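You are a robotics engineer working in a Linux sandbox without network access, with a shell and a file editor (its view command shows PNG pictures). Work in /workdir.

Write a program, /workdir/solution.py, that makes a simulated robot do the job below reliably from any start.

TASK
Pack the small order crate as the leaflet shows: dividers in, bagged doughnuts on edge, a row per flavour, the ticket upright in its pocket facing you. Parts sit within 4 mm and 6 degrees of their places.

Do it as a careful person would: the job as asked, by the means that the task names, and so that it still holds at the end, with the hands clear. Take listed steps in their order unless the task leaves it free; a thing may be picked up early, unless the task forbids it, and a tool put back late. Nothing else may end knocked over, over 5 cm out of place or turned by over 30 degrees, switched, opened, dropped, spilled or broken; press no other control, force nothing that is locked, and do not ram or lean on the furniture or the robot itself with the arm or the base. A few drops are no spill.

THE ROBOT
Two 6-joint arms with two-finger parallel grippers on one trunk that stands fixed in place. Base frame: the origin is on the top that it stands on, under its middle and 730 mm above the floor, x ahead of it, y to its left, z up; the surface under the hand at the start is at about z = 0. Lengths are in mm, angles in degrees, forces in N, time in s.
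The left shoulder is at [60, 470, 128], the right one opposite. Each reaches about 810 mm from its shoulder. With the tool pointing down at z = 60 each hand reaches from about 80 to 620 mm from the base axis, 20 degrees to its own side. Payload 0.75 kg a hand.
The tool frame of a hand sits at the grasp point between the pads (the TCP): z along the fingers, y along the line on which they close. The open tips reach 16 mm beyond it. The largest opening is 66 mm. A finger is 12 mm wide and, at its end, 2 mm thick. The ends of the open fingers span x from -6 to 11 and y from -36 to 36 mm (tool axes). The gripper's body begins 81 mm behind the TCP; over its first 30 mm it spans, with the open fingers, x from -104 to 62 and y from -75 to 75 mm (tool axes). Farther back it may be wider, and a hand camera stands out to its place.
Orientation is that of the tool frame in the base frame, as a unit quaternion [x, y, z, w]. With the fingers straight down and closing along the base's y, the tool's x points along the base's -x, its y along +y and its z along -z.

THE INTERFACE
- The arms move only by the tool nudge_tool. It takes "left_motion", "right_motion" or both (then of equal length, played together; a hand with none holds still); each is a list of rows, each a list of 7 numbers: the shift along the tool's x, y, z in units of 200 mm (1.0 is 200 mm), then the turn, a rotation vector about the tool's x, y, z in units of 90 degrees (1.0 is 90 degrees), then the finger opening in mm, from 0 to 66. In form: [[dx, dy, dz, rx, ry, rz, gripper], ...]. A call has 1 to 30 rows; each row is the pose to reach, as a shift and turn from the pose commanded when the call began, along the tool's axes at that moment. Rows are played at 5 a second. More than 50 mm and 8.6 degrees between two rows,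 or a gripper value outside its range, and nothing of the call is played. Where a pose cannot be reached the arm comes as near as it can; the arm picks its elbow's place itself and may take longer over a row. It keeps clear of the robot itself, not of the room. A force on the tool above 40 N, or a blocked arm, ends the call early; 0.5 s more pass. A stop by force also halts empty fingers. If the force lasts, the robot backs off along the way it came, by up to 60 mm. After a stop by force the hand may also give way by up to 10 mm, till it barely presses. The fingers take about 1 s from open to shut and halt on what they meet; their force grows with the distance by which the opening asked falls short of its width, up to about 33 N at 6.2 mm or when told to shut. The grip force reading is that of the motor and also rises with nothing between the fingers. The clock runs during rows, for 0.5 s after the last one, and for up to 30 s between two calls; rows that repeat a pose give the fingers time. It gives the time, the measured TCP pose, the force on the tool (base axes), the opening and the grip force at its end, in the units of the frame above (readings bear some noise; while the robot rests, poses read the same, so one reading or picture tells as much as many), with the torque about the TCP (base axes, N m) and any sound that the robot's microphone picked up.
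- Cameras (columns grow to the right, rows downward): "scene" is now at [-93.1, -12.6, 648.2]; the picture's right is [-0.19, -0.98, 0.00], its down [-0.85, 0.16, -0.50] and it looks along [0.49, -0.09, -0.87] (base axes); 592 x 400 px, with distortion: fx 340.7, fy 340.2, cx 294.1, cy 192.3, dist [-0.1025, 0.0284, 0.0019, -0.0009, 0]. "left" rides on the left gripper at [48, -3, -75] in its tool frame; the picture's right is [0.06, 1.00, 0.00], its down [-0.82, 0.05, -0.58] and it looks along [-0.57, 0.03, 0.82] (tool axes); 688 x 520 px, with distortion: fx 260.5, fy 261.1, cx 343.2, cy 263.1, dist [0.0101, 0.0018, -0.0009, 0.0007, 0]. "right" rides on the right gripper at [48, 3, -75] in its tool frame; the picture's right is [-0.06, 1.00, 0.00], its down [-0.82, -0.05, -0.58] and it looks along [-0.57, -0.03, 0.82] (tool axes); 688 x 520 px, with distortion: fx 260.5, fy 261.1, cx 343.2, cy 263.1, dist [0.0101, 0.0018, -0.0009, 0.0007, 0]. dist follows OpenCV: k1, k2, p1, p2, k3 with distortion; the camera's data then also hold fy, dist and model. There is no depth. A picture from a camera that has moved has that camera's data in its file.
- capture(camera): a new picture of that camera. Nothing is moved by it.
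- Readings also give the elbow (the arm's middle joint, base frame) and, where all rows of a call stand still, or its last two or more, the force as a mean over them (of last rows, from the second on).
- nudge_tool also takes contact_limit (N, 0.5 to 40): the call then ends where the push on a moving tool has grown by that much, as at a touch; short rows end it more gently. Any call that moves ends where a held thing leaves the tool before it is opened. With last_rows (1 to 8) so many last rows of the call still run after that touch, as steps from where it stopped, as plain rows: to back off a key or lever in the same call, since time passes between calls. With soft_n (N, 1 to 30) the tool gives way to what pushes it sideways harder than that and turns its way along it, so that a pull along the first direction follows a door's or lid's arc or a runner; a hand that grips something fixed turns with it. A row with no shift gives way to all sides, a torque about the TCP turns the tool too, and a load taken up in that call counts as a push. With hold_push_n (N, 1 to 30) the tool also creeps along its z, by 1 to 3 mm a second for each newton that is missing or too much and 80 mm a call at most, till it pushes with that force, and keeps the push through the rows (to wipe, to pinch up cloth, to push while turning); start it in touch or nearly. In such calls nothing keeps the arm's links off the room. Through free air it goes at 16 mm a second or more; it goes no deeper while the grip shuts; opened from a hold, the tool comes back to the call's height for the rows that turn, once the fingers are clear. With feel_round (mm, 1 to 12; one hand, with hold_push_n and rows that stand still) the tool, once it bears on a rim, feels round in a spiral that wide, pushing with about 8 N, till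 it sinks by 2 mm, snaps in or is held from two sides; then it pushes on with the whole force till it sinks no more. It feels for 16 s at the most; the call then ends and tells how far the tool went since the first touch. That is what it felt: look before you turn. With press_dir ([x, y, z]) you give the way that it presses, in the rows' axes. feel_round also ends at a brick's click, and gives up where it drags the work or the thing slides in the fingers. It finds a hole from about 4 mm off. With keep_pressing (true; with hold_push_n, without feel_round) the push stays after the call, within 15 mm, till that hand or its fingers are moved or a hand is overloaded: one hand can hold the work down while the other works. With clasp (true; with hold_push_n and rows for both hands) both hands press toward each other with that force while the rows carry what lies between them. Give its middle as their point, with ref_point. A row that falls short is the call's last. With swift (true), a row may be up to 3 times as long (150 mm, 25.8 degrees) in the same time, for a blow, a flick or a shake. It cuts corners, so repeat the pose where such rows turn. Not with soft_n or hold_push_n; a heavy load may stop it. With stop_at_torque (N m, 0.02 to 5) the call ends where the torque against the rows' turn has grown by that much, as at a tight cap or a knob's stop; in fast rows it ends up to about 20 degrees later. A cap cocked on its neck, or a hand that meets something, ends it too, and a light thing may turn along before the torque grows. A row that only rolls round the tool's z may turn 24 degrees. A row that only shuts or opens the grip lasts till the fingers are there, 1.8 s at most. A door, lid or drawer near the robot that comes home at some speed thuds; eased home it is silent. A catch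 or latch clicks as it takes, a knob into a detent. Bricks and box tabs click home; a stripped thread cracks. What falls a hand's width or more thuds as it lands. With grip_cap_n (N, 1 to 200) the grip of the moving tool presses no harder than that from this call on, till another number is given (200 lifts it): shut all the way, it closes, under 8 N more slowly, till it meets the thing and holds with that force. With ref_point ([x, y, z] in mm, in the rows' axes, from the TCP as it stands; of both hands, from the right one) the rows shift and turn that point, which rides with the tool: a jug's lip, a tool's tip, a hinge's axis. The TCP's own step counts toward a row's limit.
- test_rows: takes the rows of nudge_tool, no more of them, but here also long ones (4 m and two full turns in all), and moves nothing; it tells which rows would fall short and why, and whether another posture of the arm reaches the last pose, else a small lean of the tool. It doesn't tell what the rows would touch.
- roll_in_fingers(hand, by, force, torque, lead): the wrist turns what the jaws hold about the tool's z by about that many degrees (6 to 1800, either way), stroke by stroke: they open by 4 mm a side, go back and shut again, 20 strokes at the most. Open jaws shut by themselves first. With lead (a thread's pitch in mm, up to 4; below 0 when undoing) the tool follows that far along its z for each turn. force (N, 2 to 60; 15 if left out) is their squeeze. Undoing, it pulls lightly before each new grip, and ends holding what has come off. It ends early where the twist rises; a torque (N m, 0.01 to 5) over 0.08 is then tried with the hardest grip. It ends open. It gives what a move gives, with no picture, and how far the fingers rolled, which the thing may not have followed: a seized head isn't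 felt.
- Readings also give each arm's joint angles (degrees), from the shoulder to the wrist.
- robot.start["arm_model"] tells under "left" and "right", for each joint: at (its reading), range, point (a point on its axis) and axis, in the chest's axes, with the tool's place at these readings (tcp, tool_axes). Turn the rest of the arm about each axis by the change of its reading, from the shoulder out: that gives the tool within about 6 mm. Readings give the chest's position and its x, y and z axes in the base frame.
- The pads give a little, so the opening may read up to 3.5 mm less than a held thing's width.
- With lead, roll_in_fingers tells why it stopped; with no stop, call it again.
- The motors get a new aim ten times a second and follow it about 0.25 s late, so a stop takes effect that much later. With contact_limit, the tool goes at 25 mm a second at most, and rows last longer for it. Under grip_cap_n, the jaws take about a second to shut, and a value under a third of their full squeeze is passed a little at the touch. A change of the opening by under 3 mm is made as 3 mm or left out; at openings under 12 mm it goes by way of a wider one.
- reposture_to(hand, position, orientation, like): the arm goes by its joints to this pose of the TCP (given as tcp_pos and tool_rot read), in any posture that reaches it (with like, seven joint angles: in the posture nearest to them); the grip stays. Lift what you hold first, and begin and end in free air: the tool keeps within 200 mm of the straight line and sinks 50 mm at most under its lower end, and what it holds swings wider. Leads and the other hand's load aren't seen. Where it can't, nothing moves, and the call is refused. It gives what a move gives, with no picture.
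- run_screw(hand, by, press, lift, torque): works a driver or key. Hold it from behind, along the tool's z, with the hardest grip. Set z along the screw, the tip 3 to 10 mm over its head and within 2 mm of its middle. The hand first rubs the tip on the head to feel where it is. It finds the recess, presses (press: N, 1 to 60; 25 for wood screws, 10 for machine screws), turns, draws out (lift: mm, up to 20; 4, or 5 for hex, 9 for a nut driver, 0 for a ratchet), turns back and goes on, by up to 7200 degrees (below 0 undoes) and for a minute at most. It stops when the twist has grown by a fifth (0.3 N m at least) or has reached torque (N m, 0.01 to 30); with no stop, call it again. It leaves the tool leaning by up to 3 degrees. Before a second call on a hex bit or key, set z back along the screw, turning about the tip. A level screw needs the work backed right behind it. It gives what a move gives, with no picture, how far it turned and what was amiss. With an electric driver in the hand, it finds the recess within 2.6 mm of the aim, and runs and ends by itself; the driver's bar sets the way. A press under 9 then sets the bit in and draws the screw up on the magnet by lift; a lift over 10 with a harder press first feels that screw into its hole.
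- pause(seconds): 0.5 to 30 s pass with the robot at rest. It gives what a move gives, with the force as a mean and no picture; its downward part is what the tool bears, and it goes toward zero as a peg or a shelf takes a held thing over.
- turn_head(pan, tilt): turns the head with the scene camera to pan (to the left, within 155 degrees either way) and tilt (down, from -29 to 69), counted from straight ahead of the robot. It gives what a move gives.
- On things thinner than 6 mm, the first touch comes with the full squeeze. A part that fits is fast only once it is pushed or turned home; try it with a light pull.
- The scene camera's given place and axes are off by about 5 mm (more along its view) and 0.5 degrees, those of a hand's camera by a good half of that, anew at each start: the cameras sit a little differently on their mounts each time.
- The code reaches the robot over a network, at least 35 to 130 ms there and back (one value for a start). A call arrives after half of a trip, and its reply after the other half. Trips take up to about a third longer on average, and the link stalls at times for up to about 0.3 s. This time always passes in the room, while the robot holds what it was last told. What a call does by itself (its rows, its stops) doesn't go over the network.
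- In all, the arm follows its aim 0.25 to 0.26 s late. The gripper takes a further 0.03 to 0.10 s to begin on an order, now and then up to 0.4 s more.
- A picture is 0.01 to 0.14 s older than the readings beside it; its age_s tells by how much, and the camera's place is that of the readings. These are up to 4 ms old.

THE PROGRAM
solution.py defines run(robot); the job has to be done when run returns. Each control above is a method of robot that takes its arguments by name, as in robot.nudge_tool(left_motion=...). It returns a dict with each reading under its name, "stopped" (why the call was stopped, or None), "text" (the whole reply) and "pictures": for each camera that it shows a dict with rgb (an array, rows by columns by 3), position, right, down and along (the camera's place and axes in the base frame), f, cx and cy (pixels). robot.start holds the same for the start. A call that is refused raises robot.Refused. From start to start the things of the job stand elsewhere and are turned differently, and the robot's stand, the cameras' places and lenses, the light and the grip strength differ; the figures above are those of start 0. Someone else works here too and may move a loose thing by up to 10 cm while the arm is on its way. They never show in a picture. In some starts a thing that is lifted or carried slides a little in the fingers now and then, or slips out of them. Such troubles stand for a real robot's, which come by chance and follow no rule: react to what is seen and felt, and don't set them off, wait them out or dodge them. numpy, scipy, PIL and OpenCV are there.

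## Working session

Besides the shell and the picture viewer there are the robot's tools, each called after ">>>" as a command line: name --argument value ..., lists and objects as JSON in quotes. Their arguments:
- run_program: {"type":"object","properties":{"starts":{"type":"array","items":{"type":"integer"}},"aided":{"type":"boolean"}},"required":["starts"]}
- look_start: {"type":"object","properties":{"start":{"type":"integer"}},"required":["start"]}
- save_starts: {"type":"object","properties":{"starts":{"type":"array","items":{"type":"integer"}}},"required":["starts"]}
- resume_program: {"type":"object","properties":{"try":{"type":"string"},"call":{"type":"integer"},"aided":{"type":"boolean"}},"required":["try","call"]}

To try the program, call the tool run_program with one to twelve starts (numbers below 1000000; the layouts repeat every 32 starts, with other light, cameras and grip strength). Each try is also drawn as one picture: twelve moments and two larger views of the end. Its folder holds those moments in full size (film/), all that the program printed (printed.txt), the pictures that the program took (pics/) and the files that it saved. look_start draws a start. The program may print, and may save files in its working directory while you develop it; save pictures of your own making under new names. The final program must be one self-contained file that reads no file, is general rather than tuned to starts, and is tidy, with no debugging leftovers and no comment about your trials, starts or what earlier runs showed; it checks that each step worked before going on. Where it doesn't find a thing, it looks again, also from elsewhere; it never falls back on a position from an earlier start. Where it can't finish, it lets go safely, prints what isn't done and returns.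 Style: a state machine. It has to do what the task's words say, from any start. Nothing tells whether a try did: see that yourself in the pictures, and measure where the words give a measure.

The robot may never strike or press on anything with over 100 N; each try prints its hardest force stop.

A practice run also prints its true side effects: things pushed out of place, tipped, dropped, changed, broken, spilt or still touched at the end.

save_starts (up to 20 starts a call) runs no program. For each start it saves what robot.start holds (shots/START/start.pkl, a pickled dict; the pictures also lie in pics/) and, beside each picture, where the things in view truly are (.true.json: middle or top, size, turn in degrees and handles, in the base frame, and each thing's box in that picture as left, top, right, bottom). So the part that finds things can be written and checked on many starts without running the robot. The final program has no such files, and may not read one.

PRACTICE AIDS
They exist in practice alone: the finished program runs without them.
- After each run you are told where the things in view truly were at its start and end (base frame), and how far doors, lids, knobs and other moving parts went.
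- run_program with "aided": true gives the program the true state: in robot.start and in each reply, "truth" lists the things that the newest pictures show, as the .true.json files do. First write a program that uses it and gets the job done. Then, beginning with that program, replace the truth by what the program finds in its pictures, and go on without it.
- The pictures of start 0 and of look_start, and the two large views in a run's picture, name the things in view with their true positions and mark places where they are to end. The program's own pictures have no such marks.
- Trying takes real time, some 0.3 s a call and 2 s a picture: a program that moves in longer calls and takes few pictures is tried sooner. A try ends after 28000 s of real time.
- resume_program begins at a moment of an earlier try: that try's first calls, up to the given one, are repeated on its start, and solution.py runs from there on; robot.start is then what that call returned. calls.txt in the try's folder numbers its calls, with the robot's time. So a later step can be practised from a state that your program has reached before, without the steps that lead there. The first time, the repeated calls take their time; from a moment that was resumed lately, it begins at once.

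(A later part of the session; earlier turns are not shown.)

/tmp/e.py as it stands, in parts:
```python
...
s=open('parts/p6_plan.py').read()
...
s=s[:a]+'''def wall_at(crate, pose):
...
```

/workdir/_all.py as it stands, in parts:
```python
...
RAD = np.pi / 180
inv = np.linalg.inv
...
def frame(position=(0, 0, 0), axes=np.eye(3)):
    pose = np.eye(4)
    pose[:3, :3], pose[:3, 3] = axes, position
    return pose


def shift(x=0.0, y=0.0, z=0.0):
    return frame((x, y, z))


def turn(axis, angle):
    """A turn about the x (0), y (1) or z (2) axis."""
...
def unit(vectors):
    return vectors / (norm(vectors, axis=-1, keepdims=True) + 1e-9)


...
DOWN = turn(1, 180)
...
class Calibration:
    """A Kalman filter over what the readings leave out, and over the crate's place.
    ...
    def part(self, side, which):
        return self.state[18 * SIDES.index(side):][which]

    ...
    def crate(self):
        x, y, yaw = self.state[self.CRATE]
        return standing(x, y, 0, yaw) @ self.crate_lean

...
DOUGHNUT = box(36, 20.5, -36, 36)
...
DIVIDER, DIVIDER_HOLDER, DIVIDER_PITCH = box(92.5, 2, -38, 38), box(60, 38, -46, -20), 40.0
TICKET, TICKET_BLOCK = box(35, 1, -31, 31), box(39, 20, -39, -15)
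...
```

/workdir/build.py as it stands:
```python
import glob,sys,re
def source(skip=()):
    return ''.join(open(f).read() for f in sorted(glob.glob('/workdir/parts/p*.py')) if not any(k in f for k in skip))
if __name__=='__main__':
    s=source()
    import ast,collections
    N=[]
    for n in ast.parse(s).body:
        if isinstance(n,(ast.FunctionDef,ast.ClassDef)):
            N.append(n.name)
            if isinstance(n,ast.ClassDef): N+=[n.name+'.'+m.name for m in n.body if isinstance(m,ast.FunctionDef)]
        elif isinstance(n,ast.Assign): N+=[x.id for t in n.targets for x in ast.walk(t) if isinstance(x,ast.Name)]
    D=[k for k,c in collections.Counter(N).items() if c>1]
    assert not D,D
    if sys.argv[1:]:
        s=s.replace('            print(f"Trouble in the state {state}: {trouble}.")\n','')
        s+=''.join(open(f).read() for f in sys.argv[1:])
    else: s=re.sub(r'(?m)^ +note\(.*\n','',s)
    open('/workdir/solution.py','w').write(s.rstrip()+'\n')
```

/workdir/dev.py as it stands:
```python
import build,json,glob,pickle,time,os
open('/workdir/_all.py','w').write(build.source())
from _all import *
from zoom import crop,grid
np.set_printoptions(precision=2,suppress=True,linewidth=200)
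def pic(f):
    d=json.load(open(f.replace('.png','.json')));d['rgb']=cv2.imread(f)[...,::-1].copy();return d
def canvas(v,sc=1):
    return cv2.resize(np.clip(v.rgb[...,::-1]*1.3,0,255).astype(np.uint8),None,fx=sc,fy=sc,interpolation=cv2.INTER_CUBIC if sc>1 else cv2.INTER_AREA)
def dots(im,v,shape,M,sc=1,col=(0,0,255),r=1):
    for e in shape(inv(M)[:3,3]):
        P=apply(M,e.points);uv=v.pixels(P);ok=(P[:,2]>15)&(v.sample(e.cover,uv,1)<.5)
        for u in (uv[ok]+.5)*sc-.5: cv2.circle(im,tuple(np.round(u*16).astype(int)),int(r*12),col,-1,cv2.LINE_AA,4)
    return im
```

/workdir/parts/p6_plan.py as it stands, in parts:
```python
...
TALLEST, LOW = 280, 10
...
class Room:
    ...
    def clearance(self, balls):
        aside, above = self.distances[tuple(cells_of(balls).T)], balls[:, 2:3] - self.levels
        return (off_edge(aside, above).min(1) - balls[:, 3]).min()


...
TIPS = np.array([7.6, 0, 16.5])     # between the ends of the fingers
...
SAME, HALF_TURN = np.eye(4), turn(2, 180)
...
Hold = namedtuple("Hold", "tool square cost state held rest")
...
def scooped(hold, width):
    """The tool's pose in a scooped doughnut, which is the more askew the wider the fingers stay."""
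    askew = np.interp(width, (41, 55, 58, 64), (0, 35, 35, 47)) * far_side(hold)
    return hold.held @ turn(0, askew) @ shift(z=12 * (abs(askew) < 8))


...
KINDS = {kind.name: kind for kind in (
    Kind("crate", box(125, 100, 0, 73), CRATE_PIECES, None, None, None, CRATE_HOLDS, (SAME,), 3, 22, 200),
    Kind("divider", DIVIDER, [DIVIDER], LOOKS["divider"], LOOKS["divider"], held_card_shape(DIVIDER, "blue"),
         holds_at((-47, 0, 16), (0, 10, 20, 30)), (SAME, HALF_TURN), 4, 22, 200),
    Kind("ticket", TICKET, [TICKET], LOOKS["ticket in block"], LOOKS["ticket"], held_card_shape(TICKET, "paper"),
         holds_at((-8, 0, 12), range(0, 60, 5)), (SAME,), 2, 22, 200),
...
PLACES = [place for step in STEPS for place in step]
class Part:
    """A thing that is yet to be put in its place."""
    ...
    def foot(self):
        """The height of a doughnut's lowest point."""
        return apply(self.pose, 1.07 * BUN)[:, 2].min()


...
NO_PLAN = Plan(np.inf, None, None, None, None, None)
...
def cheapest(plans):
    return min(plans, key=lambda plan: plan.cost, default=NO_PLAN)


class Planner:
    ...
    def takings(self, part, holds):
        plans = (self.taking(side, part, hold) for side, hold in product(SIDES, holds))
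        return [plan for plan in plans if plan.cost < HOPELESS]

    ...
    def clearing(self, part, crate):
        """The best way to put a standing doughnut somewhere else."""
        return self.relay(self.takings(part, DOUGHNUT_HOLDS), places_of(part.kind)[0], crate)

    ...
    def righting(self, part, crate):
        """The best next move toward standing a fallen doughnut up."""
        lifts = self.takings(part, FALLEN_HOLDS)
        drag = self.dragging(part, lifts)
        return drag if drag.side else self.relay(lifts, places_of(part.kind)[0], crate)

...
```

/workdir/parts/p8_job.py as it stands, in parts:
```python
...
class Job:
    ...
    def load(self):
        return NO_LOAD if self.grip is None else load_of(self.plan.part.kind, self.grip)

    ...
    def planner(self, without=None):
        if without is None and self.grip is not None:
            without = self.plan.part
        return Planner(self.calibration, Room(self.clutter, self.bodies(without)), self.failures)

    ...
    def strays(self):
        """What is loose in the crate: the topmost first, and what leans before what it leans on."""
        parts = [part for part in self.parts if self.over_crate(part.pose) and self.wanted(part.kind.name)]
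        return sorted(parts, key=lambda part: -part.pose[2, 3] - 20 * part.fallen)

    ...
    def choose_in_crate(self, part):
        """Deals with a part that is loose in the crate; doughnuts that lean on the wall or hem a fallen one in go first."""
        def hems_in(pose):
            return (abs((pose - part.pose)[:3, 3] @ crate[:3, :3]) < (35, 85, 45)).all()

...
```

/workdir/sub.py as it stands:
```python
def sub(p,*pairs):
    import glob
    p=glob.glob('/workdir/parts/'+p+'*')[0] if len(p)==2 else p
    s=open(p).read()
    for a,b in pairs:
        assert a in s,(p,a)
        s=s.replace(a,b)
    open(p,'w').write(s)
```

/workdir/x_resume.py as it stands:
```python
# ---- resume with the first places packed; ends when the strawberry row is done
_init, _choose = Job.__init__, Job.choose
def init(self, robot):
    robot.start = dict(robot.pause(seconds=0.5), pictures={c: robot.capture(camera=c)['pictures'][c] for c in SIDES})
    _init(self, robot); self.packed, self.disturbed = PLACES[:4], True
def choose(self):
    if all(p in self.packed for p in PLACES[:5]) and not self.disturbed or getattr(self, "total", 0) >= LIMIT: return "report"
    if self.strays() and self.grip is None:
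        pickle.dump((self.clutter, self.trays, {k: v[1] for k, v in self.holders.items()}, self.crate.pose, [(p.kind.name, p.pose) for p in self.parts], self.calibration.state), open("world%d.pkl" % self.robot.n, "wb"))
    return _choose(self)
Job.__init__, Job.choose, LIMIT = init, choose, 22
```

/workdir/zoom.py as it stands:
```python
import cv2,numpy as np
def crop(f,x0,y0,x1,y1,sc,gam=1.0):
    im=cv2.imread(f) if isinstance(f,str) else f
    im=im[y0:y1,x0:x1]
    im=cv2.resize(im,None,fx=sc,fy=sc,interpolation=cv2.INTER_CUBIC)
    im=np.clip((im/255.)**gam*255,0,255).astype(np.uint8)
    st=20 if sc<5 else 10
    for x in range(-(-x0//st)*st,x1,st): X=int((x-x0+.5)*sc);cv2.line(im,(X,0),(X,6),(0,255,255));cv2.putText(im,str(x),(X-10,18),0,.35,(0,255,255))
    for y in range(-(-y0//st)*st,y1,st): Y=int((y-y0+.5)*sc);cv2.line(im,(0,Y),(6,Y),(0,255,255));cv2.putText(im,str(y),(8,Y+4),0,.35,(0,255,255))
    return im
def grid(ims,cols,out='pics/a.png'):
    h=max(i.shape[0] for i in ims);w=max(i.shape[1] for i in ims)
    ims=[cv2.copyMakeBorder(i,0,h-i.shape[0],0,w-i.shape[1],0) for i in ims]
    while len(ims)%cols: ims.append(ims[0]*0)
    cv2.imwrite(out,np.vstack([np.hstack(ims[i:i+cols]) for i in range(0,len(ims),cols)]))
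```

```bash
cd /workdir && grep -n -E "\] pry|\] plan " runs/076_start401/notes.txt | cut -c1-140 | head -24; grep -n -E "^(RELAY_COST|HOPELESS)" parts/p6_plan.py; sed -n 285,452p parts/p6_plan.py
```

```text
51:[45] plan strawberry [175.1  40.7] right lean 0 False pry rest 1 cost 0.6 [ 490. -340.] true-err [ 2.4 -2.8 -1.6 -6.6] tilt 30
57:[60] pry ('no', 1.2, np.float64(65.06405744564749))
61:[71] pry ('no', 2.7, np.float64(66.90425405545606))
65:[81] pry ('no', -0.3, np.float64(71.31977426548113))
81:[103] plan strawberry [178.3  40.5] right lean 1 False pry rest 1 cost 0.6 [ 490. -340.] true-err [ 3.6 -3.6  0.7 -1.3] tilt 38
87:[118] pry ('no', 1.2, np.float64(65.42251242920935))
91:[129] pry ('no', 2.7, np.float64(65.44440238809578))
95:[139] pry ('no', -0.3, np.float64(74.28997486904863))
111:[201] plan strawberry [179.9  44.4] left lean -1 False pry rest 1 cost 0.5 [430. 440.] true-err [ 2.8 -3.   1.   1. ] tilt 38
120:[219] pry ('no', 1.2, np.float64(63.73932564214711))
124:[230] pry ('no', 2.7, np.float64(63.75197662186116))
129:[243] pry ('no', -0.3, np.float64(63.56745726535031))
145:[304] plan strawberry [180.6  40.5] left lean 14 False pry rest 1 cost 0.7 [430. 440.] true-err [ 2.6 -2.3  1.  -0.1] tilt 38
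151:[317] pry ('no', 1.2, np.float64(64.00239587261395))
155:[328] pry ('no', 2.7, np.float64(64.1766970332885))
159:[338] pry ('no', -0.3, np.float64(70.52204604190257))
175:[399] plan strawberry [184.4  32.5] right lean 15 False pry rest 1 cost 0.7 [ 490. -310.] true-err [ 2.6 -2.5  0.9 -1.1] tilt 38
181:[413] pry ('no', 1.2, np.float64(64.31350816207198))
182:[423] pry ('no', 2.7, np.float64(64.09608021128624))
183:[430] pry ('no', -0.3, np.float64(70.69539358098389))
199:[490] plan strawberry [188.8  40.4] left lean -16 False pry rest 1 cost 0.8 [430. 440.] true-err [ 2.7 -2.1  0.8 -0.6] tilt 38
205:[504] pry ('no', 1.2, np.float64(65.43445432833845))
209:[515] pry ('no', 2.7, np.float64(65.9311887688271))
213:[526] pry ('no', -0.3, np.float64(65.56420284532953))
331:RELAY_COST, HOPELESS = 3.0, 40.0
    spans = [np.linspace(-half, half, int(half / radius) + 1 + (half > 0)) for half in np.maximum(high[:2] - 0.9 * radius, 0)]
    centres = apply(inv(tool), list(product(*spans, [low[2] + radius])))
    return np.c_[centres, np.full(len(centres), radius)]


def on_rim(sights):
    """The pose in its seat of a divider that rests on the rim with one end, or None; from above, only its ends tell."""
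    weight, fits = inv(spread(2, 3, 2, 1, 1, 3)), []
    for seed in (SAME, *ON_RIM):
        rough = track(sights, divider_shape, seed, seed, weight, (7, 5, 3, 2, 2))
        fits.append(track(sights, KINDS["divider"].held_shape, rough.pose, seed, weight, (5, 3, 2, 2)))
    best = max(fits, key=lambda f: f.score)
    return best.pose if best is not fits[0] and best.share > 0.2 else None


def misfit(sights, kind, guess):
    """The pose of a packed part in its seat, from several sights of the seat; the ticket may have jammed aslant."""
    doubt, seeds = on_table(8, 12), [guess @ turn(2, angle) for angle in (0, -6, 6)]
    if kind.name == "ticket":
        doubt, seeds = spread(8, 4, 6, 2, 20, 4), seeds + [turn(1, angle) @ shift(z=min(abs(angle) / 2, 12)) for angle in range(-64, 65, 4)]
    return max((track(sights, kind.packed_look.shape, seed, SAME, inv(doubt), (7, 5, 3, 2, 2)) for seed in seeds), key=lambda f: f.score).pose


def off_seat(kind, miss):
    """Whether a part that misses its place by so much must be seated anew; a card is in its slots or well beside them."""
    if kind.name in FLAVOURS:
        return norm(miss[:2]) > SLACK or abs(miss[5]) > 4.2
    return abs(miss[1]) + abs(miss[5]) * RAD * kind.body[-1, 0] > 6 or miss[2] > SLACK or abs(miss[4]) > 5


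def aslant(kind, angle):
    """A part tipped along its length, with the middle of its foot over the same spot and its lower end as high as before."""
    half_length, _, half_height = kind.body[-1]
    return shift(z=half_length * np.sin(abs(angle) * RAD) - half_height) @ turn(1, angle) @ shift(z=half_height)


def rise_of(kind, pose):
    """How far a part must go up to be carried over the others."""
    return max(CARRYING_HEIGHT - pose[2, 3] - kind.body[:, 2].min() + DROOP.get(kind.name, 0), 45)


# ---------------------------------------------------------------------------- planning

# `goal` is where the part is put; without a `place`, that is a stop on the table.
Plan = namedtuple("Plan", "cost side part hold goal place")
NO_PLAN = Plan(np.inf, None, None, None, None, None)
RELAY_COST, HOPELESS = 3.0, 40.0
HOME = np.array([0.0, -20, 95, 0, 75, 0])


def cheapest(plans):
    return min(plans, key=lambda plan: plan.cost, default=NO_PLAN)


class Planner:
    """Weighs the ways to move a part by how near they come to things and to the joints' ends.

    `failures` lists the arm, the tool's pose and the added cost for each taking up or putting down that has failed.
    """

    def __init__(self, calibration, room, failures):
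        self.calibration, self.room, self.failures = calibration, room, failures

    def strain(self, side, joints, load=NO_LOAD):
        slack = np.minimum(joints - JOINT_LOW, JOINT_HIGH - joints)
        if slack.min() < 0:
            return np.inf
        clearance = self.room.clearance(balls_of(side, joints + self.calibration.part(side, Calibration.ZEROS), load))
        if len(load):
            clearance = min(clearance, off_upper_arm(side, joints, load))
        return 2 * (ramp(slack, 14, 0) ** 2).sum() + (max(15 - clearance, 0) / 7) ** 2

    def strain_at(self, side, tool, load=NO_LOAD):
        return self.strain(side, self.calibration.joints(side, tool), load)

    def above(self, side, tool, rise, load=NO_LOAD):
        """The cost and the pose of the tool that much higher, tipped along the arm if that is easier."""
        high, best = shift(z=rise) @ tool, (np.inf, None)
        across = unit(np.cross(high[:3, 3] - SHOULDERS[side], Z))
        for tip in (0, 10, -10, 20, -20, 30):
            if best[0] > (tip / 20) ** 2:
                tipped = high @ moved(np.r_[0, 0, 0, tip * across @ high[:3, :3]])
                best = min(best, ((tip / 20) ** 2 + self.strain_at(side, tipped, load), tipped), key=lambda pair: pair[0])
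        return best

    def on_table(self, side, kind, pose, grip):
        """The cost of taking a part up, or putting it down, outside the crate."""
        tool = pose @ grip
        cost = 0
        for height in (0, 50):
            cost = max(cost, self.strain_at(side, shift(z=height) @ tool))
            if cost > HOPELESS:
                return np.inf
        return cost + self.distrust(side, tool) + self.above(side, tool, rise_of(kind, pose), load_of(kind, grip))[0]

    def in_crate(self, side, kind, pose, hold):
        tool = pose @ hold.tool
        cost = self.strain_at(side, shift(z=rise_of(kind, pose)) @ tool, load_of(kind, hold.tool))
        return cost if cost > HOPELESS else cost + self.strain_at(side, tool)

    def squeeze(self, tool, opening, floor):
        """The cost of what stands so far above a floor that it is in the fingers' way, or between them."""
        fingers = balls_at(tool, finger_balls(opening))
        span = np.linspace(fingers[0], fingers[len(fingers) // 2], 20) * (1, 1, 1, 0)
        fingers[:, 2], span[:, 2] = np.maximum(fingers[:, 2], floor + 16), np.maximum(span[:, 2], floor + 45)
        return (max(3 - self.room.clearance(fingers), 0) / 2) ** 2 + 25 * (self.room.clearance(span) < 0)

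    def hurdle(self, part, hold):
        """How far the way in to a fallen doughnut must be raised for the tilted gripper to pass over what stands about."""
        if not part.fallen or hold.state != "grasp":
            return 0
        gripper = np.r_[GRIPPER_BALLS, finger_balls(part.kind.opening)]
        balls = np.concatenate([balls_at(tool, gripper) for tool in way_in(part, hold)])
        return next((rise for rise in range(0, 45, 5) if self.room.clearance(balls + (0, 0, rise, 0)) > 0), 45)

    def distrust(self, side, tool):
        return sum(cost for other, failed, cost in self.failures if other == side and (abs(tool - failed) < (0.14, 0.14, 0.14, 15)).all())

    def taking(self, side, part, hold):
        """A plan with no goal yet.

        A scoop needs room ahead, and close to the arm's foot it does not press well. A drag may upset what lies below.
        """
        tool = part.pose @ hold.tool
        cost = hold.cost
        if part.fallen or hold.state == "drag":
            steepness = tilt_of(-tool[:3, 2])
            cost += 15 * (hold.state == "drag" and part.foot > 50)
            cost += (steepness / 40) ** 2 + self.squeeze(tool, OPENINGS.get(hold.state, 46), part.foot) if steepness < 55 else np.inf
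            cost += (self.hurdle(part, hold) / 14) ** 2 if cost < HOPELESS else 0
        if hold.state == "scoop" and cost < HOPELESS:
            roll, stroke = np.arcsin(far_side(hold) * tool[2, 1]) / RAD, stroke_of(part, hold)
            ahead = part.pose[:3, 3] + 38 * unit(stroke) + 25 * Z
            cost += ((roll - SCOOP_ROLL) / 9) ** 2 + 3 * ramp(self.room.clearance(np.r_[ahead, 28][None]), 0, -25)
            cost += 8 * ramp(gap(part.pose, frame(SHOULDERS[side])), 230, 160) + 20 * ramp(self.room.inland(ahead), 45, 0)
            cost += self.on_table(side, part.kind, frame(stroke) @ part.pose, hold.tool) / 2 if cost < HOPELESS else 0
        if gap(tool, frame(SHOULDERS[side])) < 220 and cost < HOPELESS:
            read = tool_at(side, self.calibration.joints(side, tool))
            gripper = np.r_[GRIPPER_BALLS, finger_balls(OPENINGS.get(hold.state, part.kind.opening))]
            cost += HOPELESS * ramp(off_foot(side, balls_at(read, gripper)), 1, -12) ** 2
        return Plan(cost + self.on_table(side, part.kind, part.pose, hold.tool) if cost < HOPELESS else np.inf, side, part, hold, None, None)

    def takings(self, part, holds):
        plans = (self.taking(side, part, hold) for side, hold in product(SIDES, holds))
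        return [plan for plan in plans if plan.cost < HOPELESS]

    def square_takings(self, part):
        return self.takings(part, [hold for hold in part.kind.holds if hold.square])

    def packing(self, takings, place, crate):
        """The best of these takings carried on into a place."""
        goals = [crate @ place.pose @ side for side in place.kind.turns]
        return cheapest(plan._replace(cost=plan.cost + self.in_crate(plan.side, place.kind, goal, plan.hold), goal=goal, place=place)
                        for plan in takings for goal in goals)

    def setting_down(self, plan, pose):
        return cheapest(plan._replace(cost=plan.cost + self.on_table(plan.side, plan.part.kind, goal, plan.hold.held), goal=goal)
                        for goal in (pose @ side @ plan.hold.rest for side in plan.part.kind.turns))

    def onward(self, side, stop, place, crate):
        """The best next move of an arm with a doughnut at a stop."""
        if stop.fallen:
            return cheapest(self.taking(side, stop, hold) for hold in FALLEN_HOLDS if hold.state == "grasp")
        return self.packing([way for way in self.square_takings(stop) if way.side == side], place, crate)

    def relay(self, takings, place, crate):
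        """The best of these takings carried on to where an arm can take the part to its place."""
        firsts = [plan for side in SIDES for plan in sorted((plan for plan in takings if plan.side == side), key=lambda plan: plan.cost)[:2]]
```

```bash
cd /workdir && grep -n -E "\] examine" runs/076_start401/notes.txt | cut -c1-190 | head -8; grep -n "dev limit" x_dev.py; ls runs/076_start401/*.pkl runs/075_start401/*.pkl | head -30; sed -n 261,284p parts/p6_plan.py; cat t_wall3.py | head -40
```

```text
50:[45] examine strawberry [229.8  26.7] score 0.40 share 0.56 (array([231.5,  41.2,  35.5]), array([-1.8, 75.2, 65.9]), 'TRUE [236.  44.  36.] tilt 52 yaw 88.0')
80:[103] examine strawberry [170.1  39.8] score 0.35 share 0.52 (array([178.3,  40.5,  40.7]), array([ 3.4, 61.3, 78.9]), 'TRUE [182.  44.  40.] tilt 38 yaw 88.0')
110:[201] examine strawberry [173.3  44.4] score 0.33 share 0.51 (array([179.9,  44.4,  41. ]), array([ 4.1, 62. , 78.3]), 'TRUE [183.  47.  40.] tilt 38 yaw 87.0')
144:[304] examine strawberry [169.7  40.4] score 0.29 share 0.46 (array([180.6,  40.5,  41. ]), array([ 3.6, 64.8, 76.1]), 'TRUE [183.  43.  40.] tilt 38 yaw 88.0')
174:[399] examine strawberry [178.1  33.4] score 0.36 share 0.52 (array([184.4,  32.5,  40.9]), array([ 2.2, 61.2, 79. ]), 'TRUE [187.  35.  40.] tilt 38 yaw 88.0')
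198:[490] examine strawberry [180.7  40.7] score 0.32 share 0.49 (array([188.8,  40.4,  40.8]), array([ 3. , 61.8, 78.5]), 'TRUE [191.  43.  40.] tilt 38 yaw 87.0')
228:[588] examine strawberry [182.6  43.6] score 0.29 share 0.45 (array([188.7,  43.1,  41.3]), array([ 2.1, 66.6, 74.6]), 'TRUE [191.  46.  40.] tilt 38 yaw 86.0')
258:[685] examine strawberry [185.4  41.4] score 0.37 share 0.54 (array([190.3,  40.5,  40.8]), array([ 2.8, 61.8, 78.5]), 'TRUE [193.  44.  40.] tilt 38 yaw 86.0')
57:        if job.total > 24 or job.troubles > 10: raise SystemError("dev limit")
73:    except Exception: say(traceback.format_exc()[-700:]); print(traceback.format_exc()[-(40 if "dev limit" in traceback.format_exc() else 400):])
runs/075_start401/log.pkl
runs/075_start401/world233.pkl
runs/075_start401/world39.pkl
runs/075_start401/world46.pkl
runs/075_start401/world68.pkl
runs/076_start401/log.pkl
runs/076_start401/world103.pkl
runs/076_start401/world192.pkl
runs/076_start401/world201.pkl
runs/076_start401/world295.pkl
runs/076_start401/world304.pkl
runs/076_start401/world38.pkl
runs/076_start401/world390.pkl
runs/076_start401/world399.pkl
runs/076_start401/world45.pkl
runs/076_start401/world481.pkl
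runs/076_start401/world490.pkl
runs/076_start401/world579.pkl
runs/076_start401/world588.pkl
runs/076_start401/world676.pkl
runs/076_start401/world685.pkl
runs/076_start401/world772.pkl
runs/076_start401/world781.pkl
runs/076_start401/world869.pkl
runs/076_start401/world878.pkl
runs/076_start401/world96.pkl
runs/076_start401/world964.pkl
runs/076_start401/world973.pkl
class Part:
    """A thing that is yet to be put in its place."""

    def __init__(self, kind, pose):
        self.kind, self.pose = kind, pose

    @property
    def fallen(self):
        return self.kind.name in FLAVOURS and self.pose[2, 2] < 0.999

    @property
    def foot(self):
        """The height of a doughnut's lowest point."""
        return apply(self.pose, 1.07 * BUN)[:, 2].min()


def places_of(kind):
    return [place for place in PLACES if place.kind is kind]


def load_of(kind, tool):
    """A part as balls in the tool's axes, where `tool` is the tool's pose in the part's."""
    low, high = kind.body.min(0), kind.body.max(0)
    radius = (high[2] - low[2]) / 2
from t_n import *
class J(Job):
    def __init__(s,wall):
        s.calibration=Calibration({});s.grip=None;s.plan=NO_PLAN;s.failures=[];s.q=HOME
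        s.clutter=np.where(GRID[...,1]<wall,1000,0);s.P=Planner(s.calibration,Room(s.clutter,[]),[])
    def planner(s,w=None): return s.P
    def look(s,side): return None
    def go(s,side,q):
        r=s.P.route(side,s.q,q);pts=np.concatenate([np.linspace(a,b,25) for a,b in zip([s.q]+r,r)])
        ys=[(lambda b:(b[:,1]-b[:,3]).min())(balls_of(side,p,NO_LOAD)) for p in pts]
        print('   ',q.round(),'via',len(r)-1,'min y on way %.0f end %.0f'%(min(ys),ys[-1]),'strain %.1f'%s.P.strain(side,q));s.q=q
for wall in (-645,-665):
  for roll in (0,30,-30):
    print(wall,roll);j=J(wall)
    for tilt,lean in ((25,15),(0,-15),(-25,15)): j.view_of('right',np.array([210,-557,50.]),170,tilt,lean,roll)
```

```bash
cd /workdir && export OMP_NUM_THREADS=1 OPENBLAS_NUM_THREADS=1 && PYTHONPATH=. python - <<'EOF'
from sub import sub
sub('p6',
('''    """The end of its lane, -1 or 1, on whose wall a doughnut leans; else 0."""''','''    """The end of its lane, -1 or 1, on whose wall a doughnut leans a little; else 0."""'''),
('np.cos(48 * RAD)','np.cos(25 * RAD)'),
('''    def freeing(self, part):''','''    def flattening(self, part):
        """The best way to press on a doughnut that is half fallen, so that its foot slides out and it can be scooped."""
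        normal, holds = part.pose[:3, 1] * np.sign(part.pose[2, 1]), []
        if not 0.4 < normal[2] < 0.85 or part.foot > LOW:
            return NO_PLAN
        tips = frame(part.pose[:3, 3] + DOUGHNUT[-1, 1] * normal + 14 * Z) @ turn(2, np.arctan2(normal[1], normal[0]) / RAD)
        for spin, lean in product(range(0, 360, 45), (0, 20)):
            tool = inv(part.pose) @ tips @ turn(2, spin) @ turn(1, -lean) @ DOWN @ frame(-TIPS)
            holds.append(Hold(tool, False, 6 + lean / 25 + 2 * abs(np.sin(spin * RAD)), "drag", tool, SAME))
        return cheapest(self.takings(part, holds))._replace(goal=frame(25 * unit(normal * (1, 1, 0))) @ part.pose)

    def freeing(self, part):'''))
sub('p8',
('''            plans += [self.planner(other).clearing(other, crate) for other in self.parts if not other.fallen and hems_in(other.pose)]
''','''            for other in (other for other in self.parts if hems_in(other.pose)):
                plans.append(self.planner(other).flattening(other) if other.fallen else self.planner(other).clearing(other, crate))
'''))
EOF
cat t_n.py | head -20; cat t_wall2.py | head -30
```

```text
from dev import *
import sys
class Run:
    def __init__(s,run):
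        s.dir=glob.glob(f'runs/{run}*')[0];s.L=pickle.load(open(s.dir+'/log.pkl','rb'))
        fs=[f for f in sorted(glob.glob(s.dir+'/pics/*.png'),key=lambda f:int(os.path.basename(f).split('_')[0])) if not os.path.basename(f).startswith('000')]
        caps=[(l[1],l[3]['camera']) for l in s.L if l[0]=='call' and l[2]=='capture']
        s.files={};k=0
        for n,c in caps:
            while k<len(fs) and c not in os.path.basename(fs[k]): k+=1
            if k<len(fs): s.files[n]=(c,fs[k]);k+=1
        s.bal={}
    def view(s,n):
        c,f=s.files[n]
        if c not in s.bal:
            s.bal[c]=Balance()
            for cc,ff in [x for x in s.files.values() if x[0]==c][:8]: s.bal[c].correct(pic(ff)['rgb'])
        v=View(c,pic(f),s.bal[c])
        for l in s.L:
            if l[0]!='call' and l[1]==n: v.pose,v.doubt=l[3],l[4]
from t_n import *
for run in sys.argv[1:]:
    R=Run(run)
    sc=[n for n,(c,f) in R.files.items() if c=='scene']
    groups=[]
    for n in sc:
        if groups and n-groups[-1][-1]<=2: groups[-1].append(n)
        else: groups.append([n])
    last=[l for l in R.L if l[0]=='crate' and l[2]=='scene'][-1]
    v=View('scene',pic(R.files[last[1]][1]),Balance())
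    out=[]
    for g in groups[:7]:
        V=[R.view(n) for n in g]
        notes=[l for l in R.L if l[0]=='crate' and l[2]=='scene' and l[1]==g[-1]]
        for x in V: x.pose=x.stated
        if notes:
            k=np.argmin([norm(between(x.stated,notes[0][3])[3:]) for x in V]); corr=inv(V[k].stated)@notes[0][3]
            for x in V: x.pose=x.stated@corr
        C=clutter_of(V,[]);free=GRID[C<1000][:,:2]
        y=[GRID[i,np.nonzero(C[i]==0)[0].min(),1] for i in (70,90,110,130) if (C[i]==0).any()]
        out.append('%d:%d %s'%(len(g),free[:,1].min(),np.array(y,int)))
    print(run,*out)
```

```bash
cd /workdir && export OMP_NUM_THREADS=1 OPENBLAS_NUM_THREADS=1 && cat > t_flatten.py <<'EOF'
from dev import *
import sys,time
class J(Job):
    def __init__(s,f):
        s.clutter,s.trays,h,crate,parts,state=pickle.load(open(f,'rb'))
        s.calibration=Calibration({}); s.calibration.state=state
        s.holders={k:({'divider':DIVIDER_HOLDER,'ticket':TICKET_BLOCK}[k],v) for k,v in h.items()}
        s.crate=Part(KINDS['crate'],crate); s.parts=[Part(KINDS[n],p) for n,p in parts]; s.packed=PLACES[:2]
        s.failures=[];s.grip=None;s.plan=NO_PLAN
def d(p): return 'none' if not p.side else f'{p.hold.state} {p.side} {p.cost:.1f} {p.part.pose[:2,3].round()}'
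for f in sys.argv[1:]:
    j=J(f);print(f)
    for p in j.strays():
        print('  ',(inv(j.crate.pose)@p.pose)[:3,3].round(),round(np.arcsin(abs(p.pose[2,1]))/RAD),'foot %.0f'%p.foot,'| flat',d(j.planner(p).flattening(p)),'| right',d(j.planner(p).righting(p,j.crate.pose)))
    print('   =>',d(j.choose_in_crate(j.strays()[0])))
EOF
python t_flatten.py runs/076_start401/world{45,103,201,304}.pkl runs/075_start401/world{46,68}.pkl
```

```text
runs/076_start401/world45.pkl
   [-83.  -7.  36.] 49 foot 4 | flat drag left 6.0 [231.  41.] | right scoop left 25.8 [231.  41.]
   [-81. -64.  39.] 0 foot 3 | flat none | right grasp right 0.6 [175.  41.]
   => pry right 0.6 [175.  41.]
runs/076_start401/world103.pkl
   [-80. -62.  41.] 38 foot 7 | flat drag left 7.4 [178.  41.] | right grasp left 28.6 [178.  41.]
   [-82.  -9.  36.] 49 foot 4 | flat drag left 6.0 [231.  41.] | right none
   => drag left 6.0 [231.  41.]
runs/076_start401/world201.pkl
   [-81. -61.  41.] 38 foot 7 | flat drag left 9.5 [180.  44.] | right grasp left 28.6 [180.  44.]
   [-80.  -9.  36.] 49 foot 4 | flat drag left 6.0 [231.  41.] | right none
   => drag left 6.0 [231.  41.]
runs/076_start401/world304.pkl
   [-80. -61.  41.] 40 foot 8 | flat drag left 8.5 [181.  40.] | right grasp left 23.3 [181.  40.]
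   [-82. -10.  36.] 49 foot 4 | flat drag left 6.0 [231.  41.] | right none
   => drag left 6.0 [231.  41.]
runs/075_start401/world46.pkl
   [-85.  -9.  34.] 57 foot 5 | flat drag left 6.0 [223.  35.] | right drag left 10.7 [223.  35.]
   [-85. -64.  39.] 0 foot 3 | flat none | right grasp right 0.6 [169.  35.]
   => pry right 0.6 [169.  35.]
runs/075_start401/world68.pkl
   [-85. -10.  34.] 57 foot 5 | flat drag left 6.0 [223.  35.] | right scoop left 5.1 [223.  35.]
   => scoop left 5.1 [223.  35.]
```

```bash
cd /workdir && sed -i 's/init, choose, 22$/init, choose, 9/' x_resume.py && python build.py x_dev.py x_resume.py
```

```text
(no output)
```

>>> resume_program --try "069_start401" --call 960 --aided true

```text
start 401: the program ran to its end; ended at 3881 s after 559 calls; force stops 0; side effects: none; picture: runs/077_start401/film.png
truly, at the start (base frame, mm): small order crate middle [209.0, -47.0, 37.0], turned 176.0 degrees; sealed strawberry doughnut middle [216.0, 145.0, 40.0], turned -92.0 degrees; sealed strawberry doughnut middle [402.0, 416.0, 36.0], turned -53.0 degrees; sealed strawberry doughnut middle [402.0, 42.0, 36.0], turned -176.0 degrees; sealed chocolate doughnut middle [49.0, 328.0, 36.0], turned -31.0 degrees; sealed chocolate doughnut middle [356.0, 335.0, 36.0], turned 3.0 degrees; sealed chocolate doughnut middle [396.0, -115.0, 36.0], turned -147.0 degrees; sealed pineapple doughnut middle [97.0, 230.0, 36.0], turned 135.0 degrees; sealed pineapple doughnut middle [75.0, -200.0, 36.0], turned -170.0 degrees; sealed pineapple doughnut middle [80.0, -327.0, 36.0], turned -146.0 degrees; crate divider middle [309.0, -416.0, 46.0], turned -65.0 degrees; crate divider middle [326.0, -452.0, 46.0], turned -65.0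 degrees; order ticket middle [251.0, 363.0, 39.0], turned -88.0 degrees; sealed blueberry doughnut middle [273.0, 142.0, 40.0], turned -92.0 degrees; divider holder middle [317.0, -434.0, 13.0], turned -65.0 degrees; sealed blueberry doughnut middle [335.0, -309.0, 40.0], turned -90.0 degrees
truly, at the end (base frame, mm): small order crate middle [214.0, -50.0, 37.0], turned -85.0 degrees; sealed strawberry doughnut middle [146.0, 27.0, 40.0], turned 95.0 degrees; sealed strawberry doughnut middle [260.0, 35.0, 40.0], turned -85.0 degrees; sealed strawberry doughnut middle [203.0, 31.0, 40.0], turned 95.0 degrees; sealed chocolate doughnut middle [49.0, 328.0, 36.0], turned -31.0 degrees; sealed chocolate doughnut middle [356.0, 335.0, 36.0], turned 3.0 degrees; sealed chocolate doughnut middle [396.0, -115.0, 36.0], turned -147.0 degrees; sealed pineapple doughnut middle [97.0, 230.0, 36.0], turned 135.0 degrees; sealed pineapple doughnut middle [75.0, -200.0, 36.0], turned -170.0 degrees; sealed pineapple doughnut middle [80.0, -327.0, 36.0], turned -146.0 degrees; crate divider middle [214.0, -92.0, 42.0], turned -85.0 degrees; crate divider middle [207.0, -9.0, 42.0], turned -85.0 degrees; order ticket middle [251.0, 363.0, 39.0], turned -88.0 degrees; sealed blueberry doughnut middle [273.0, 142.0, 40.0], turned -92.0 degrees; ribbed steel tray middle [275.0, 184.0, 8.0], turned -92.0 degrees; leaflet middle [562.0, -8.0, 133.0], turned -88.0 degrees
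[31] TROUBLE inspect: the middle strawberry doughnut is not in its place
[84] TROUBLE pry: the finger does not get behind the strawberry
[358] TROUBLE approach: the strawberry is not where it was
Not done: the near chocolate doughnut, the middle chocolate doughnut, the far chocolate doughnut, the near pineapple doughnut, the middle pineapple doughnut, the far pineapple doughnut, the ticket.
0.7/0 0.8/0 1.0/0 1.6/0 2.4/0 249.5/62 196.5/62 146.4/62 106.1/85 157.7/85 212.1/85 410.8/3
cpu 186
```

```bash
cd /workdir && grep -n -E "\] pry|TROUBLE|\] grasp |\] plan |\] scoop|\] examine" runs/077_start401/notes.txt | sed -E 's/\(array.*TRUE/TRUE/' | cut -c1-150 | head -50
```

```text
36:[31] TROUBLE inspect: the middle strawberry doughnut is not in its place
50:[45] examine strawberry [229.9  26.8] score 0.41 share 0.59 TRUE [236.  44.  36.] tilt 52 yaw 88.0')
51:[45] plan strawberry [175.   40.9] right lean -0 False pry rest 1 cost 0.6 [ 490. -340.] true-err [ 2.2 -2.9 -1.5 -6.7] tilt 30
57:[60] pry ('no', 1.2, np.float64(64.85138276213624))
61:[71] pry ('no', 2.7, np.float64(66.66898990638548))
65:[81] pry ('no', -0.3, np.float64(70.65983479483688))
66:[84] TROUBLE pry: the finger does not get behind the strawberry
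80:[103] examine strawberry [172.8  44.3] score 0.33 share 0.49 TRUE [182.  46.  40.] tilt 38 yaw 88.0')
81:[103] plan strawberry [232.   44.1] left lean -49 False drag rest 1 cost 6.0 [257.   43.9] true-err [ 2.2 -5.9 -1.3  3.8] tilt 45
83:[121] examine strawberry [257.   43.9] score 0.44 share 0.59 TRUE [230.  46.  39.] tilt 43 yaw 87.0')
84:[121] plan strawberry [227.5  42.2] left lean 43 False drag rest 1 cost 6.0 [252.5  41.7] true-err [ 3.9 -2.3  0.8  0.3] tilt 43
86:[140] examine strawberry [252.5  41.7] score 0.41 share 0.56 TRUE [217.  45.  39.] tilt 40 yaw 91.0')
87:[140] plan strawberry [215.   41.1] left lean -41 False drag rest 1 cost 6.0 [240.  42.] true-err [ 3.9 -2.1  1.3 -0.1] tilt 40
89:[158] examine strawberry [240.  42.] score 0.45 share 0.61 TRUE [212.  44.  41.] tilt 32 yaw 91.0')
90:[158] plan strawberry [208.8  40.7] left lean 33 False drag rest 1 cost 6.0 [233.8  40.7] true-err [ 3.3 -3.2  0.8 -1.5] tilt 32
92:[177] examine strawberry [233.8  40.7] score 0.32 share 0.44 TRUE [154.  38.  41.] tilt 32 yaw 93.0')
93:[177] plan strawberry [178.9  42.9] left lean -39 False drag rest 1 cost 6.1 [203.8  41.3] true-err [ -0.1 -23.2  -0.   -7.2] tilt 33
95:[195] examine strawberry [203.8  41.3] score 0.43 share 0.57 TRUE [200.  39.  39.] tilt 44 yaw 96.0')
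96:[195] plan strawberry [196.6  35.7] right lean 42 False drag rest 1 cost 6.0 [221.6  37.5] true-err [ 2.9 -3.7 -0.6 -2. ] tilt 44
98:[218] examine strawberry [221.6  37.5] score 0.37 share 0.52 TRUE [201.  39.  34.] tilt 57 yaw 94.0')
99:[218] plan strawberry [198.5  37.5] left lean 52 False drag rest 1 cost 6.0 [223.5  37.6] true-err [ 1.4 -2.6 -0.9 -1.5] tilt 57
101:[237] examine strawberry [223.5  37.6] score 0.36 share 0.51 TRUE [198.  38.  33.] tilt 59 yaw 95.0')
102:[237] plan strawberry [194.4  35.7] right lean -55 False drag rest 1 cost 6.0 [219.4  35.6] true-err [ 2.  -3.8 -1.  -2.8] tilt 59
104:[260] examine strawberry [219.4  35.6] score 0.37 share 0.51 TRUE [198.  36.  33.] tilt 59 yaw 95.0')
105:[260] plan strawberry [194.5  36.6] left lean 73 False drag rest 1 cost 7.1 [219.4  38.7] true-err [-0.9 -3.4 -0.3  1.8] tilt 59
107:[279] examine strawberry [219.4  38.7] score 0.36 share 0.50 TRUE [198.  36.  33.] tilt 59 yaw 95.0')
108:[279] plan strawberry [194.3  34.6] left lean -34 False drag rest 1 cost 7.1 [219.3  34.8] true-err [ 1.1 -3.8 -1.3 -2.1] tilt 59
110:[297] examine strawberry [219.3  34.8] score 0.36 share 0.52 TRUE [191.  33.  33.] tilt 59 yaw 96.0')
111:[297] plan strawberry [187.3  33.5] right lean 74 False drag rest 1 cost 7.4 [212.2  34.9] true-err [-0.9 -3.7  0.8  0.3] tilt 59
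113:[320] examine strawberry [212.2  34.9] score 0.34 share 0.49 TRUE [190.  33.  33.] tilt 59 yaw 96.0')
114:[320] plan strawberry [187.3  31.2] left lean -54 False drag rest 1 cost 8.1 [212.3  32.4] true-err [ 1.5 -2.9 -1.5 -1.5] tilt 59
116:[338] examine strawberry [212.3  32.4] score 0.37 share 0.53 TRUE [190.  34.  33.] tilt 59 yaw 96.0')
117:[338] plan strawberry [186.1  34.1] left lean -49 False drag rest 1 cost 8.0 [211.1  35.1] true-err [-0.5 -3.9  0.5 -0.4] tilt 59
119:[356] examine strawberry [211.1  35.1] score 0.38 share 0.54 TRUE [128.  22.  42.] tilt 18 yaw 97.0')
120:[356] plan strawberry [149.2  37.3] left lean -29 False drag rest 1 cost 6.1 [174.2  38.7] true-err [-12.6  22.9  -0.2  -3. ] tilt 18
122:[358] TROUBLE approach: the strawberry is not where it was
136:[415] examine strawberry [177.6  48.8] score 0.35 share 0.51 TRUE [186.  32.  33.] tilt 59 yaw 97.0')
137:[415] plan strawberry [125.2  18.4] right lean 0 False pry rest 1 cost 0.5 [ 460. -340.] true-err [-3.2  3.2  0.8 -1.8] tilt 18
140:[426] pry (1.2, np.float64(53.9910873399584))
141:[428] grasp 41.2
143:[437] plan strawberry [182.9  30.6] right lean -0 False scoop rest 1 cost 5.3 [370. -10.] true-err [ 0.8 -6.2 -6.2 -2.1] tilt 46
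147:[448] scoop 50.0
148:[450] scoop 40.9
150:[466] examine strawberry [369.1 -10.7] score 0.55 share 0.65 TRUE [366.  -4.  36.] tilt 0 yaw -45.0')
158:[470] plan strawberry [ 460.7 -339.8] right lean 0 True grasp rest 1 cost 0.0 the near strawberry doughnut true-err [-2.4 -3.8  0.  -0.8] tilt 0
161:[480] grasp 40.7
172:[498] plan strawberry [484.1 320.8] left lean 0 True grasp rest 1 cost 0.0 the middle strawberry doughnut true-err [-3.9 -4.2  0.   1.1] tilt 0
175:[510] grasp 40.7
186:[528] plan strawberry [361.   -3.8] left lean 10 True grasp rest 1 cost 0.1 the far strawberry doughnut true-err [3.6 3.4 1.8 1.3] tilt 0
189:[538] grasp 40.8
```

```bash
cd /workdir && export OMP_NUM_THREADS=1 OPENBLAS_NUM_THREADS=1 && grep -n -E "^(BUN|DOUGHNUT|DOUGHNUT_PIECES)\b" parts/*.py | cut -c1-260 && PYTHONPATH=. python - <<'EOF'
from sub import sub
s=open('parts/p6_plan.py').read()
a=s.index('    def flattening(self, part):'); b=s.index('    def freeing(self, part):')
new='''    def rolling(self, part):
        """The best way to draw the top of a half fallen doughnut back over its foot."""
        normal, holds = part.pose[:3, 1] * np.sign(part.pose[2, 1]), []
        tilt, back = np.arcsin(normal[2]) / RAD, turn(2, np.arctan2(normal[1], normal[0]) / RAD)
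        if not 20 < tilt < 55 or part.foot > LOW:
            return NO_PLAN
        tips = frame(part.pose[:3, 3]) @ back @ shift(-tilt / 3, 0, DOUGHNUT[-1, 2] + 7)
        for spin, lean in product(range(0, 360, 45), (0, 20)):
            tool = inv(part.pose) @ tips @ turn(2, spin) @ turn(1, -lean) @ DOWN @ frame(-TIPS)
            holds.append(Hold(tool, False, 6 + lean / 25 + 2 * abs(np.sin(spin * RAD)), "drag", tool, SAME))
        return cheapest(self.takings(part, holds))._replace(goal=frame(tilt * back[:3, 0]) @ part.pose)

'''
open('parts/p6_plan.py','w').write(s[:a]+new+s[b:])
sub('p8',('.flattening(other)','.rolling(other)'))
EOF
sed -i 's/flattening/rolling/' t_flatten.py && python t_flatten.py runs/076_start401/world{103,201}.pkl
```

```text
parts/p4_shapes.py:80:DOUGHNUT = box(36, 20.5, -36, 36)
parts/p4_shapes.py:81:DOUGHNUT_PIECES = [box(36, 20.5, -22, 22), box(36, 11, -36, 36)]    # the bag narrows toward its top and its foot
parts/p4_shapes.py:82:BUN = np.array([(radius * np.cos(angle), side * y, radius * np.sin(angle))
runs/076_start401/world103.pkl
   [-80. -62.  41.] 38 foot 7 | flat drag left 6.0 [178.  41.] | right grasp left 28.6 [178.  41.]
   [-82.  -9.  36.] 49 foot 4 | flat drag left 6.0 [231.  41.] | right none
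   => drag left 6.0 [231.  41.]
runs/076_start401/world201.pkl
   [-81. -61.  41.] 38 foot 7 | flat drag left 6.0 [180.  44.] | right grasp left 28.6 [180.  44.]
   [-80.  -9.  36.] 49 foot 4 | flat drag left 6.8 [231.  41.] | right none
   => drag left 6.0 [180.  44.]
```

```bash
cd /workdir && export OMP_NUM_THREADS=1 OPENBLAS_NUM_THREADS=1 && PYTHONPATH=. python - <<'EOF'
from sub import sub
sub('p6',
('''        for spin, lean in product(range(0, 360, 45), (0, 20)):
            tool = inv(part.pose) @ tips''','''        cost = 6 + 10 * (self.room.clearance(np.r_[part.pose[:3, 3] + 45 * back[:3, 0], 0][None]) < 0)
        for spin, lean in product(range(0, 360, 45), (0, 20)):
            tool = inv(part.pose) @ tips'''),
('Hold(tool, False, 6 + lean / 25','Hold(tool, False, cost + lean / 25'),
('frame(tilt * back[:3, 0])','frame(1.3 * tilt * back[:3, 0])'))
EOF
python t_flatten.py runs/076_start401/world{103,201}.pkl | grep "=>"; sed -i 's/init, choose, 9$/init, choose, 7/' x_resume.py && python build.py x_dev.py x_resume.py
```

```text
   => drag left 6.0 [231.  41.]
   => drag left 6.8 [231.  41.]
```

>>> resume_program --try "069_start401" --call 960 --aided true

```text
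start 401: the program ran to its end; ended at 3820 s after 488 calls; force stops 0; side effects: none; picture: runs/078_start401/film.png
truly, at the start (base frame, mm): small order crate middle [209.0, -47.0, 37.0], turned 176.0 degrees; sealed strawberry doughnut middle [216.0, 145.0, 40.0], turned -92.0 degrees; sealed strawberry doughnut middle [402.0, 416.0, 36.0], turned -53.0 degrees; sealed strawberry doughnut middle [402.0, 42.0, 36.0], turned -176.0 degrees; sealed chocolate doughnut middle [49.0, 328.0, 36.0], turned -31.0 degrees; sealed chocolate doughnut middle [356.0, 335.0, 36.0], turned 3.0 degrees; sealed chocolate doughnut middle [396.0, -115.0, 36.0], turned -147.0 degrees; sealed pineapple doughnut middle [97.0, 230.0, 36.0], turned 135.0 degrees; sealed pineapple doughnut middle [75.0, -200.0, 36.0], turned -170.0 degrees; sealed pineapple doughnut middle [80.0, -327.0, 36.0], turned -146.0 degrees; crate divider middle [309.0, -416.0, 46.0], turned -65.0 degrees; crate divider middle [326.0, -452.0, 46.0], turned -65.0 degrees; order ticket middle [251.0, 363.0, 39.0], turned -88.0 degrees; sealed blueberry doughnut middle [273.0, 142.0, 40.0], turned -92.0 degrees; divider holder middle [317.0, -434.0, 13.0], turned -65.0 degrees; sealed blueberry doughnut middle [335.0, -309.0, 40.0], turned -90.0 degrees
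truly, at the end (base frame, mm): small order crate middle [295.0, -46.0, 37.0], turned -102.0 degrees; sealed strawberry doughnut middle [248.0, 45.0, 40.0], turned 78.0 degrees; sealed strawberry doughnut middle [304.0, 37.0, 38.0], turned 78.0 degrees; sealed strawberry doughnut middle [488.0, 325.0, 36.0], turned 180.0 degrees; sealed chocolate doughnut middle [49.0, 328.0, 36.0], turned -31.0 degrees; sealed chocolate doughnut middle [356.0, 335.0, 36.0], turned 3.0 degrees; sealed chocolate doughnut middle [404.0, -117.0, 36.0], turned -132.0 degrees; sealed pineapple doughnut middle [97.0, 230.0, 36.0], turned 135.0 degrees; sealed pineapple doughnut middle [75.0, -200.0, 36.0], turned -170.0 degrees; sealed pineapple doughnut middle [80.0, -327.0, 36.0], turned -146.0 degrees; crate divider middle [283.0, -87.0, 42.0], turned -102.0 degrees; crate divider middle [300.0, -5.0, 42.0], turned -102.0 degrees; order ticket middle [251.0, 363.0, 39.0], turned -88.0 degrees; piston middle [398.0, 550.0, 62.0], turned -90.0 degrees; pump barrel middle [398.0, 630.0, 38.0], turned -90.0 degrees; return spring middle [328.0, 550.0, 15.0], turned -90.0 degrees
[31] TROUBLE inspect: the middle strawberry doughnut is not in its place
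[84] TROUBLE pry: the finger does not get behind the strawberry
[142] TROUBLE approach: the strawberry is not where it was
[237] TROUBLE pry: the finger does not get behind the strawberry
[311] TROUBLE set_down: the strawberry has left the fingers
[370] TROUBLE approach: the strawberry is not where it was
[440] TROUBLE set_down: the strawberry has left the fingers
Not done: the near strawberry doughnut, the middle strawberry doughnut, the far strawberry doughnut, the near chocolate doughnut, the middle chocolate doughnut, the far chocolate doughnut, the near pineapple doughnut, the middle pineapple doughnut, the far pineapple doughnut, the ticket.
0.8/0 1.3/0 5.8/38 5.1/44 62.0/44 187.8/30 133.4/30 82.5/30 167.1/68 212.5/68 262.4/68 452.1/14
cpu 353
```

```bash
cd /workdir && grep -n -E "\] pry|TROUBLE|\] grasp |\] plan |\] scoop|\] examine" runs/078_start401/notes.txt | sed -E 's/\(array.*TRUE/TRUE/' | cut -c1-150 | head -50
```

```text
36:[31] TROUBLE inspect: the middle strawberry doughnut is not in its place
50:[45] examine strawberry [230.3  26.7] score 0.40 share 0.57 TRUE [236.  44.  36.] tilt 52 yaw 88.0')
51:[45] plan strawberry [176.1  40.8] right lean 0 False pry rest 1 cost 0.6 [ 490. -340.] true-err [ 2.2 -1.8 -1.6 -6.4] tilt 30
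57:[60] pry ('no', 1.2, np.float64(65.06513634646906))
61:[71] pry ('no', 2.7, np.float64(65.65609608058318))
65:[81] pry ('no', -0.3, np.float64(71.84737207873737))
66:[84] TROUBLE pry: the finger does not get behind the strawberry
80:[103] examine strawberry [172.5  42.4] score 0.33 share 0.49 TRUE [181.  44.  40.] tilt 38 yaw 88.0')
81:[103] plan strawberry [231.9  43.5] left lean -49 False drag rest 1 cost 6.0 [295.   42.6] true-err [ 1.8 -6.  -2.1  3.3] tilt 45
83:[121] examine strawberry [295.   42.6] score 0.39 share 0.55 TRUE [240.  45.  34.] tilt 57 yaw 87.0')
84:[121] plan strawberry [237.6  43.9] left lean 50 False drag rest 1 cost 6.0 [302.7  39.8] true-err [ 1.3 -2.4 -0.5  0.8] tilt 57
86:[140] examine strawberry [302.7  39.8] score 0.39 share 0.54 TRUE [272.  38.  33.] tilt 59 yaw 84.0')
87:[140] plan strawberry [178.7  41. ] left lean -38 False drag rest 1 cost 6.0 [228.5  39. ] true-err [  5.6 -33.9  -2.1   2.8] tilt 18
89:[142] TROUBLE approach: the strawberry is not where it was
103:[199] examine strawberry [220.8  42.6] score 0.42 share 0.57 TRUE [213.  43.  42.] tilt 18 yaw 84.0')
104:[199] plan strawberry [209.6  39.7] left lean 0 False pry rest 1 cost 0.5 [460. 440.] true-err [-3.6  3.1  1.1 -1.2] tilt 18
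110:[213] pry ('no', 1.2, np.float64(64.05051864750588))
114:[224] pry ('no', 2.7, np.float64(63.04886673940858))
118:[234] pry ('no', -0.3, np.float64(69.69749458413553))
119:[237] TROUBLE pry: the finger does not get behind the strawberry
133:[296] examine strawberry [208.8  37.1] score 0.37 share 0.49 TRUE [219.  40.  40.] tilt 38 yaw 83.0')
134:[296] plan strawberry [214.4  39.4] left lean 15 False grasp rest 1 cost 8.6 [460. 440.] true-err [-1.2  4.4 -1.7  0.2] tilt 38
137:[308] grasp 51.5
138:[311] TROUBLE set_down: the strawberry has left the fingers
152:[368] examine strawberry [225.9  40.8] score 0.36 share 0.52 TRUE [237.  43.  40.] tilt 38 yaw 80.0')
153:[368] plan strawberry [268.9  38.1] left lean -35 False drag rest 1 cost 11.7 [339.7  30.6] true-err [  3.1 -23.9  -4.5   5.1] tilt 45
155:[370] TROUBLE approach: the strawberry is not where it was
169:[427] examine strawberry [277.4  35.7] score 0.44 share 0.62 TRUE [293.  37.  38.] tilt 45 yaw 80.0')
170:[427] plan strawberry [234.5  39. ] left lean 15 False grasp rest 1 cost 4.2 [460. 440.] true-err [ 4.4 -1.8 -0.3 -0.4] tilt 38
173:[437] grasp 49.8
174:[440] TROUBLE set_down: the strawberry has left the fingers
```

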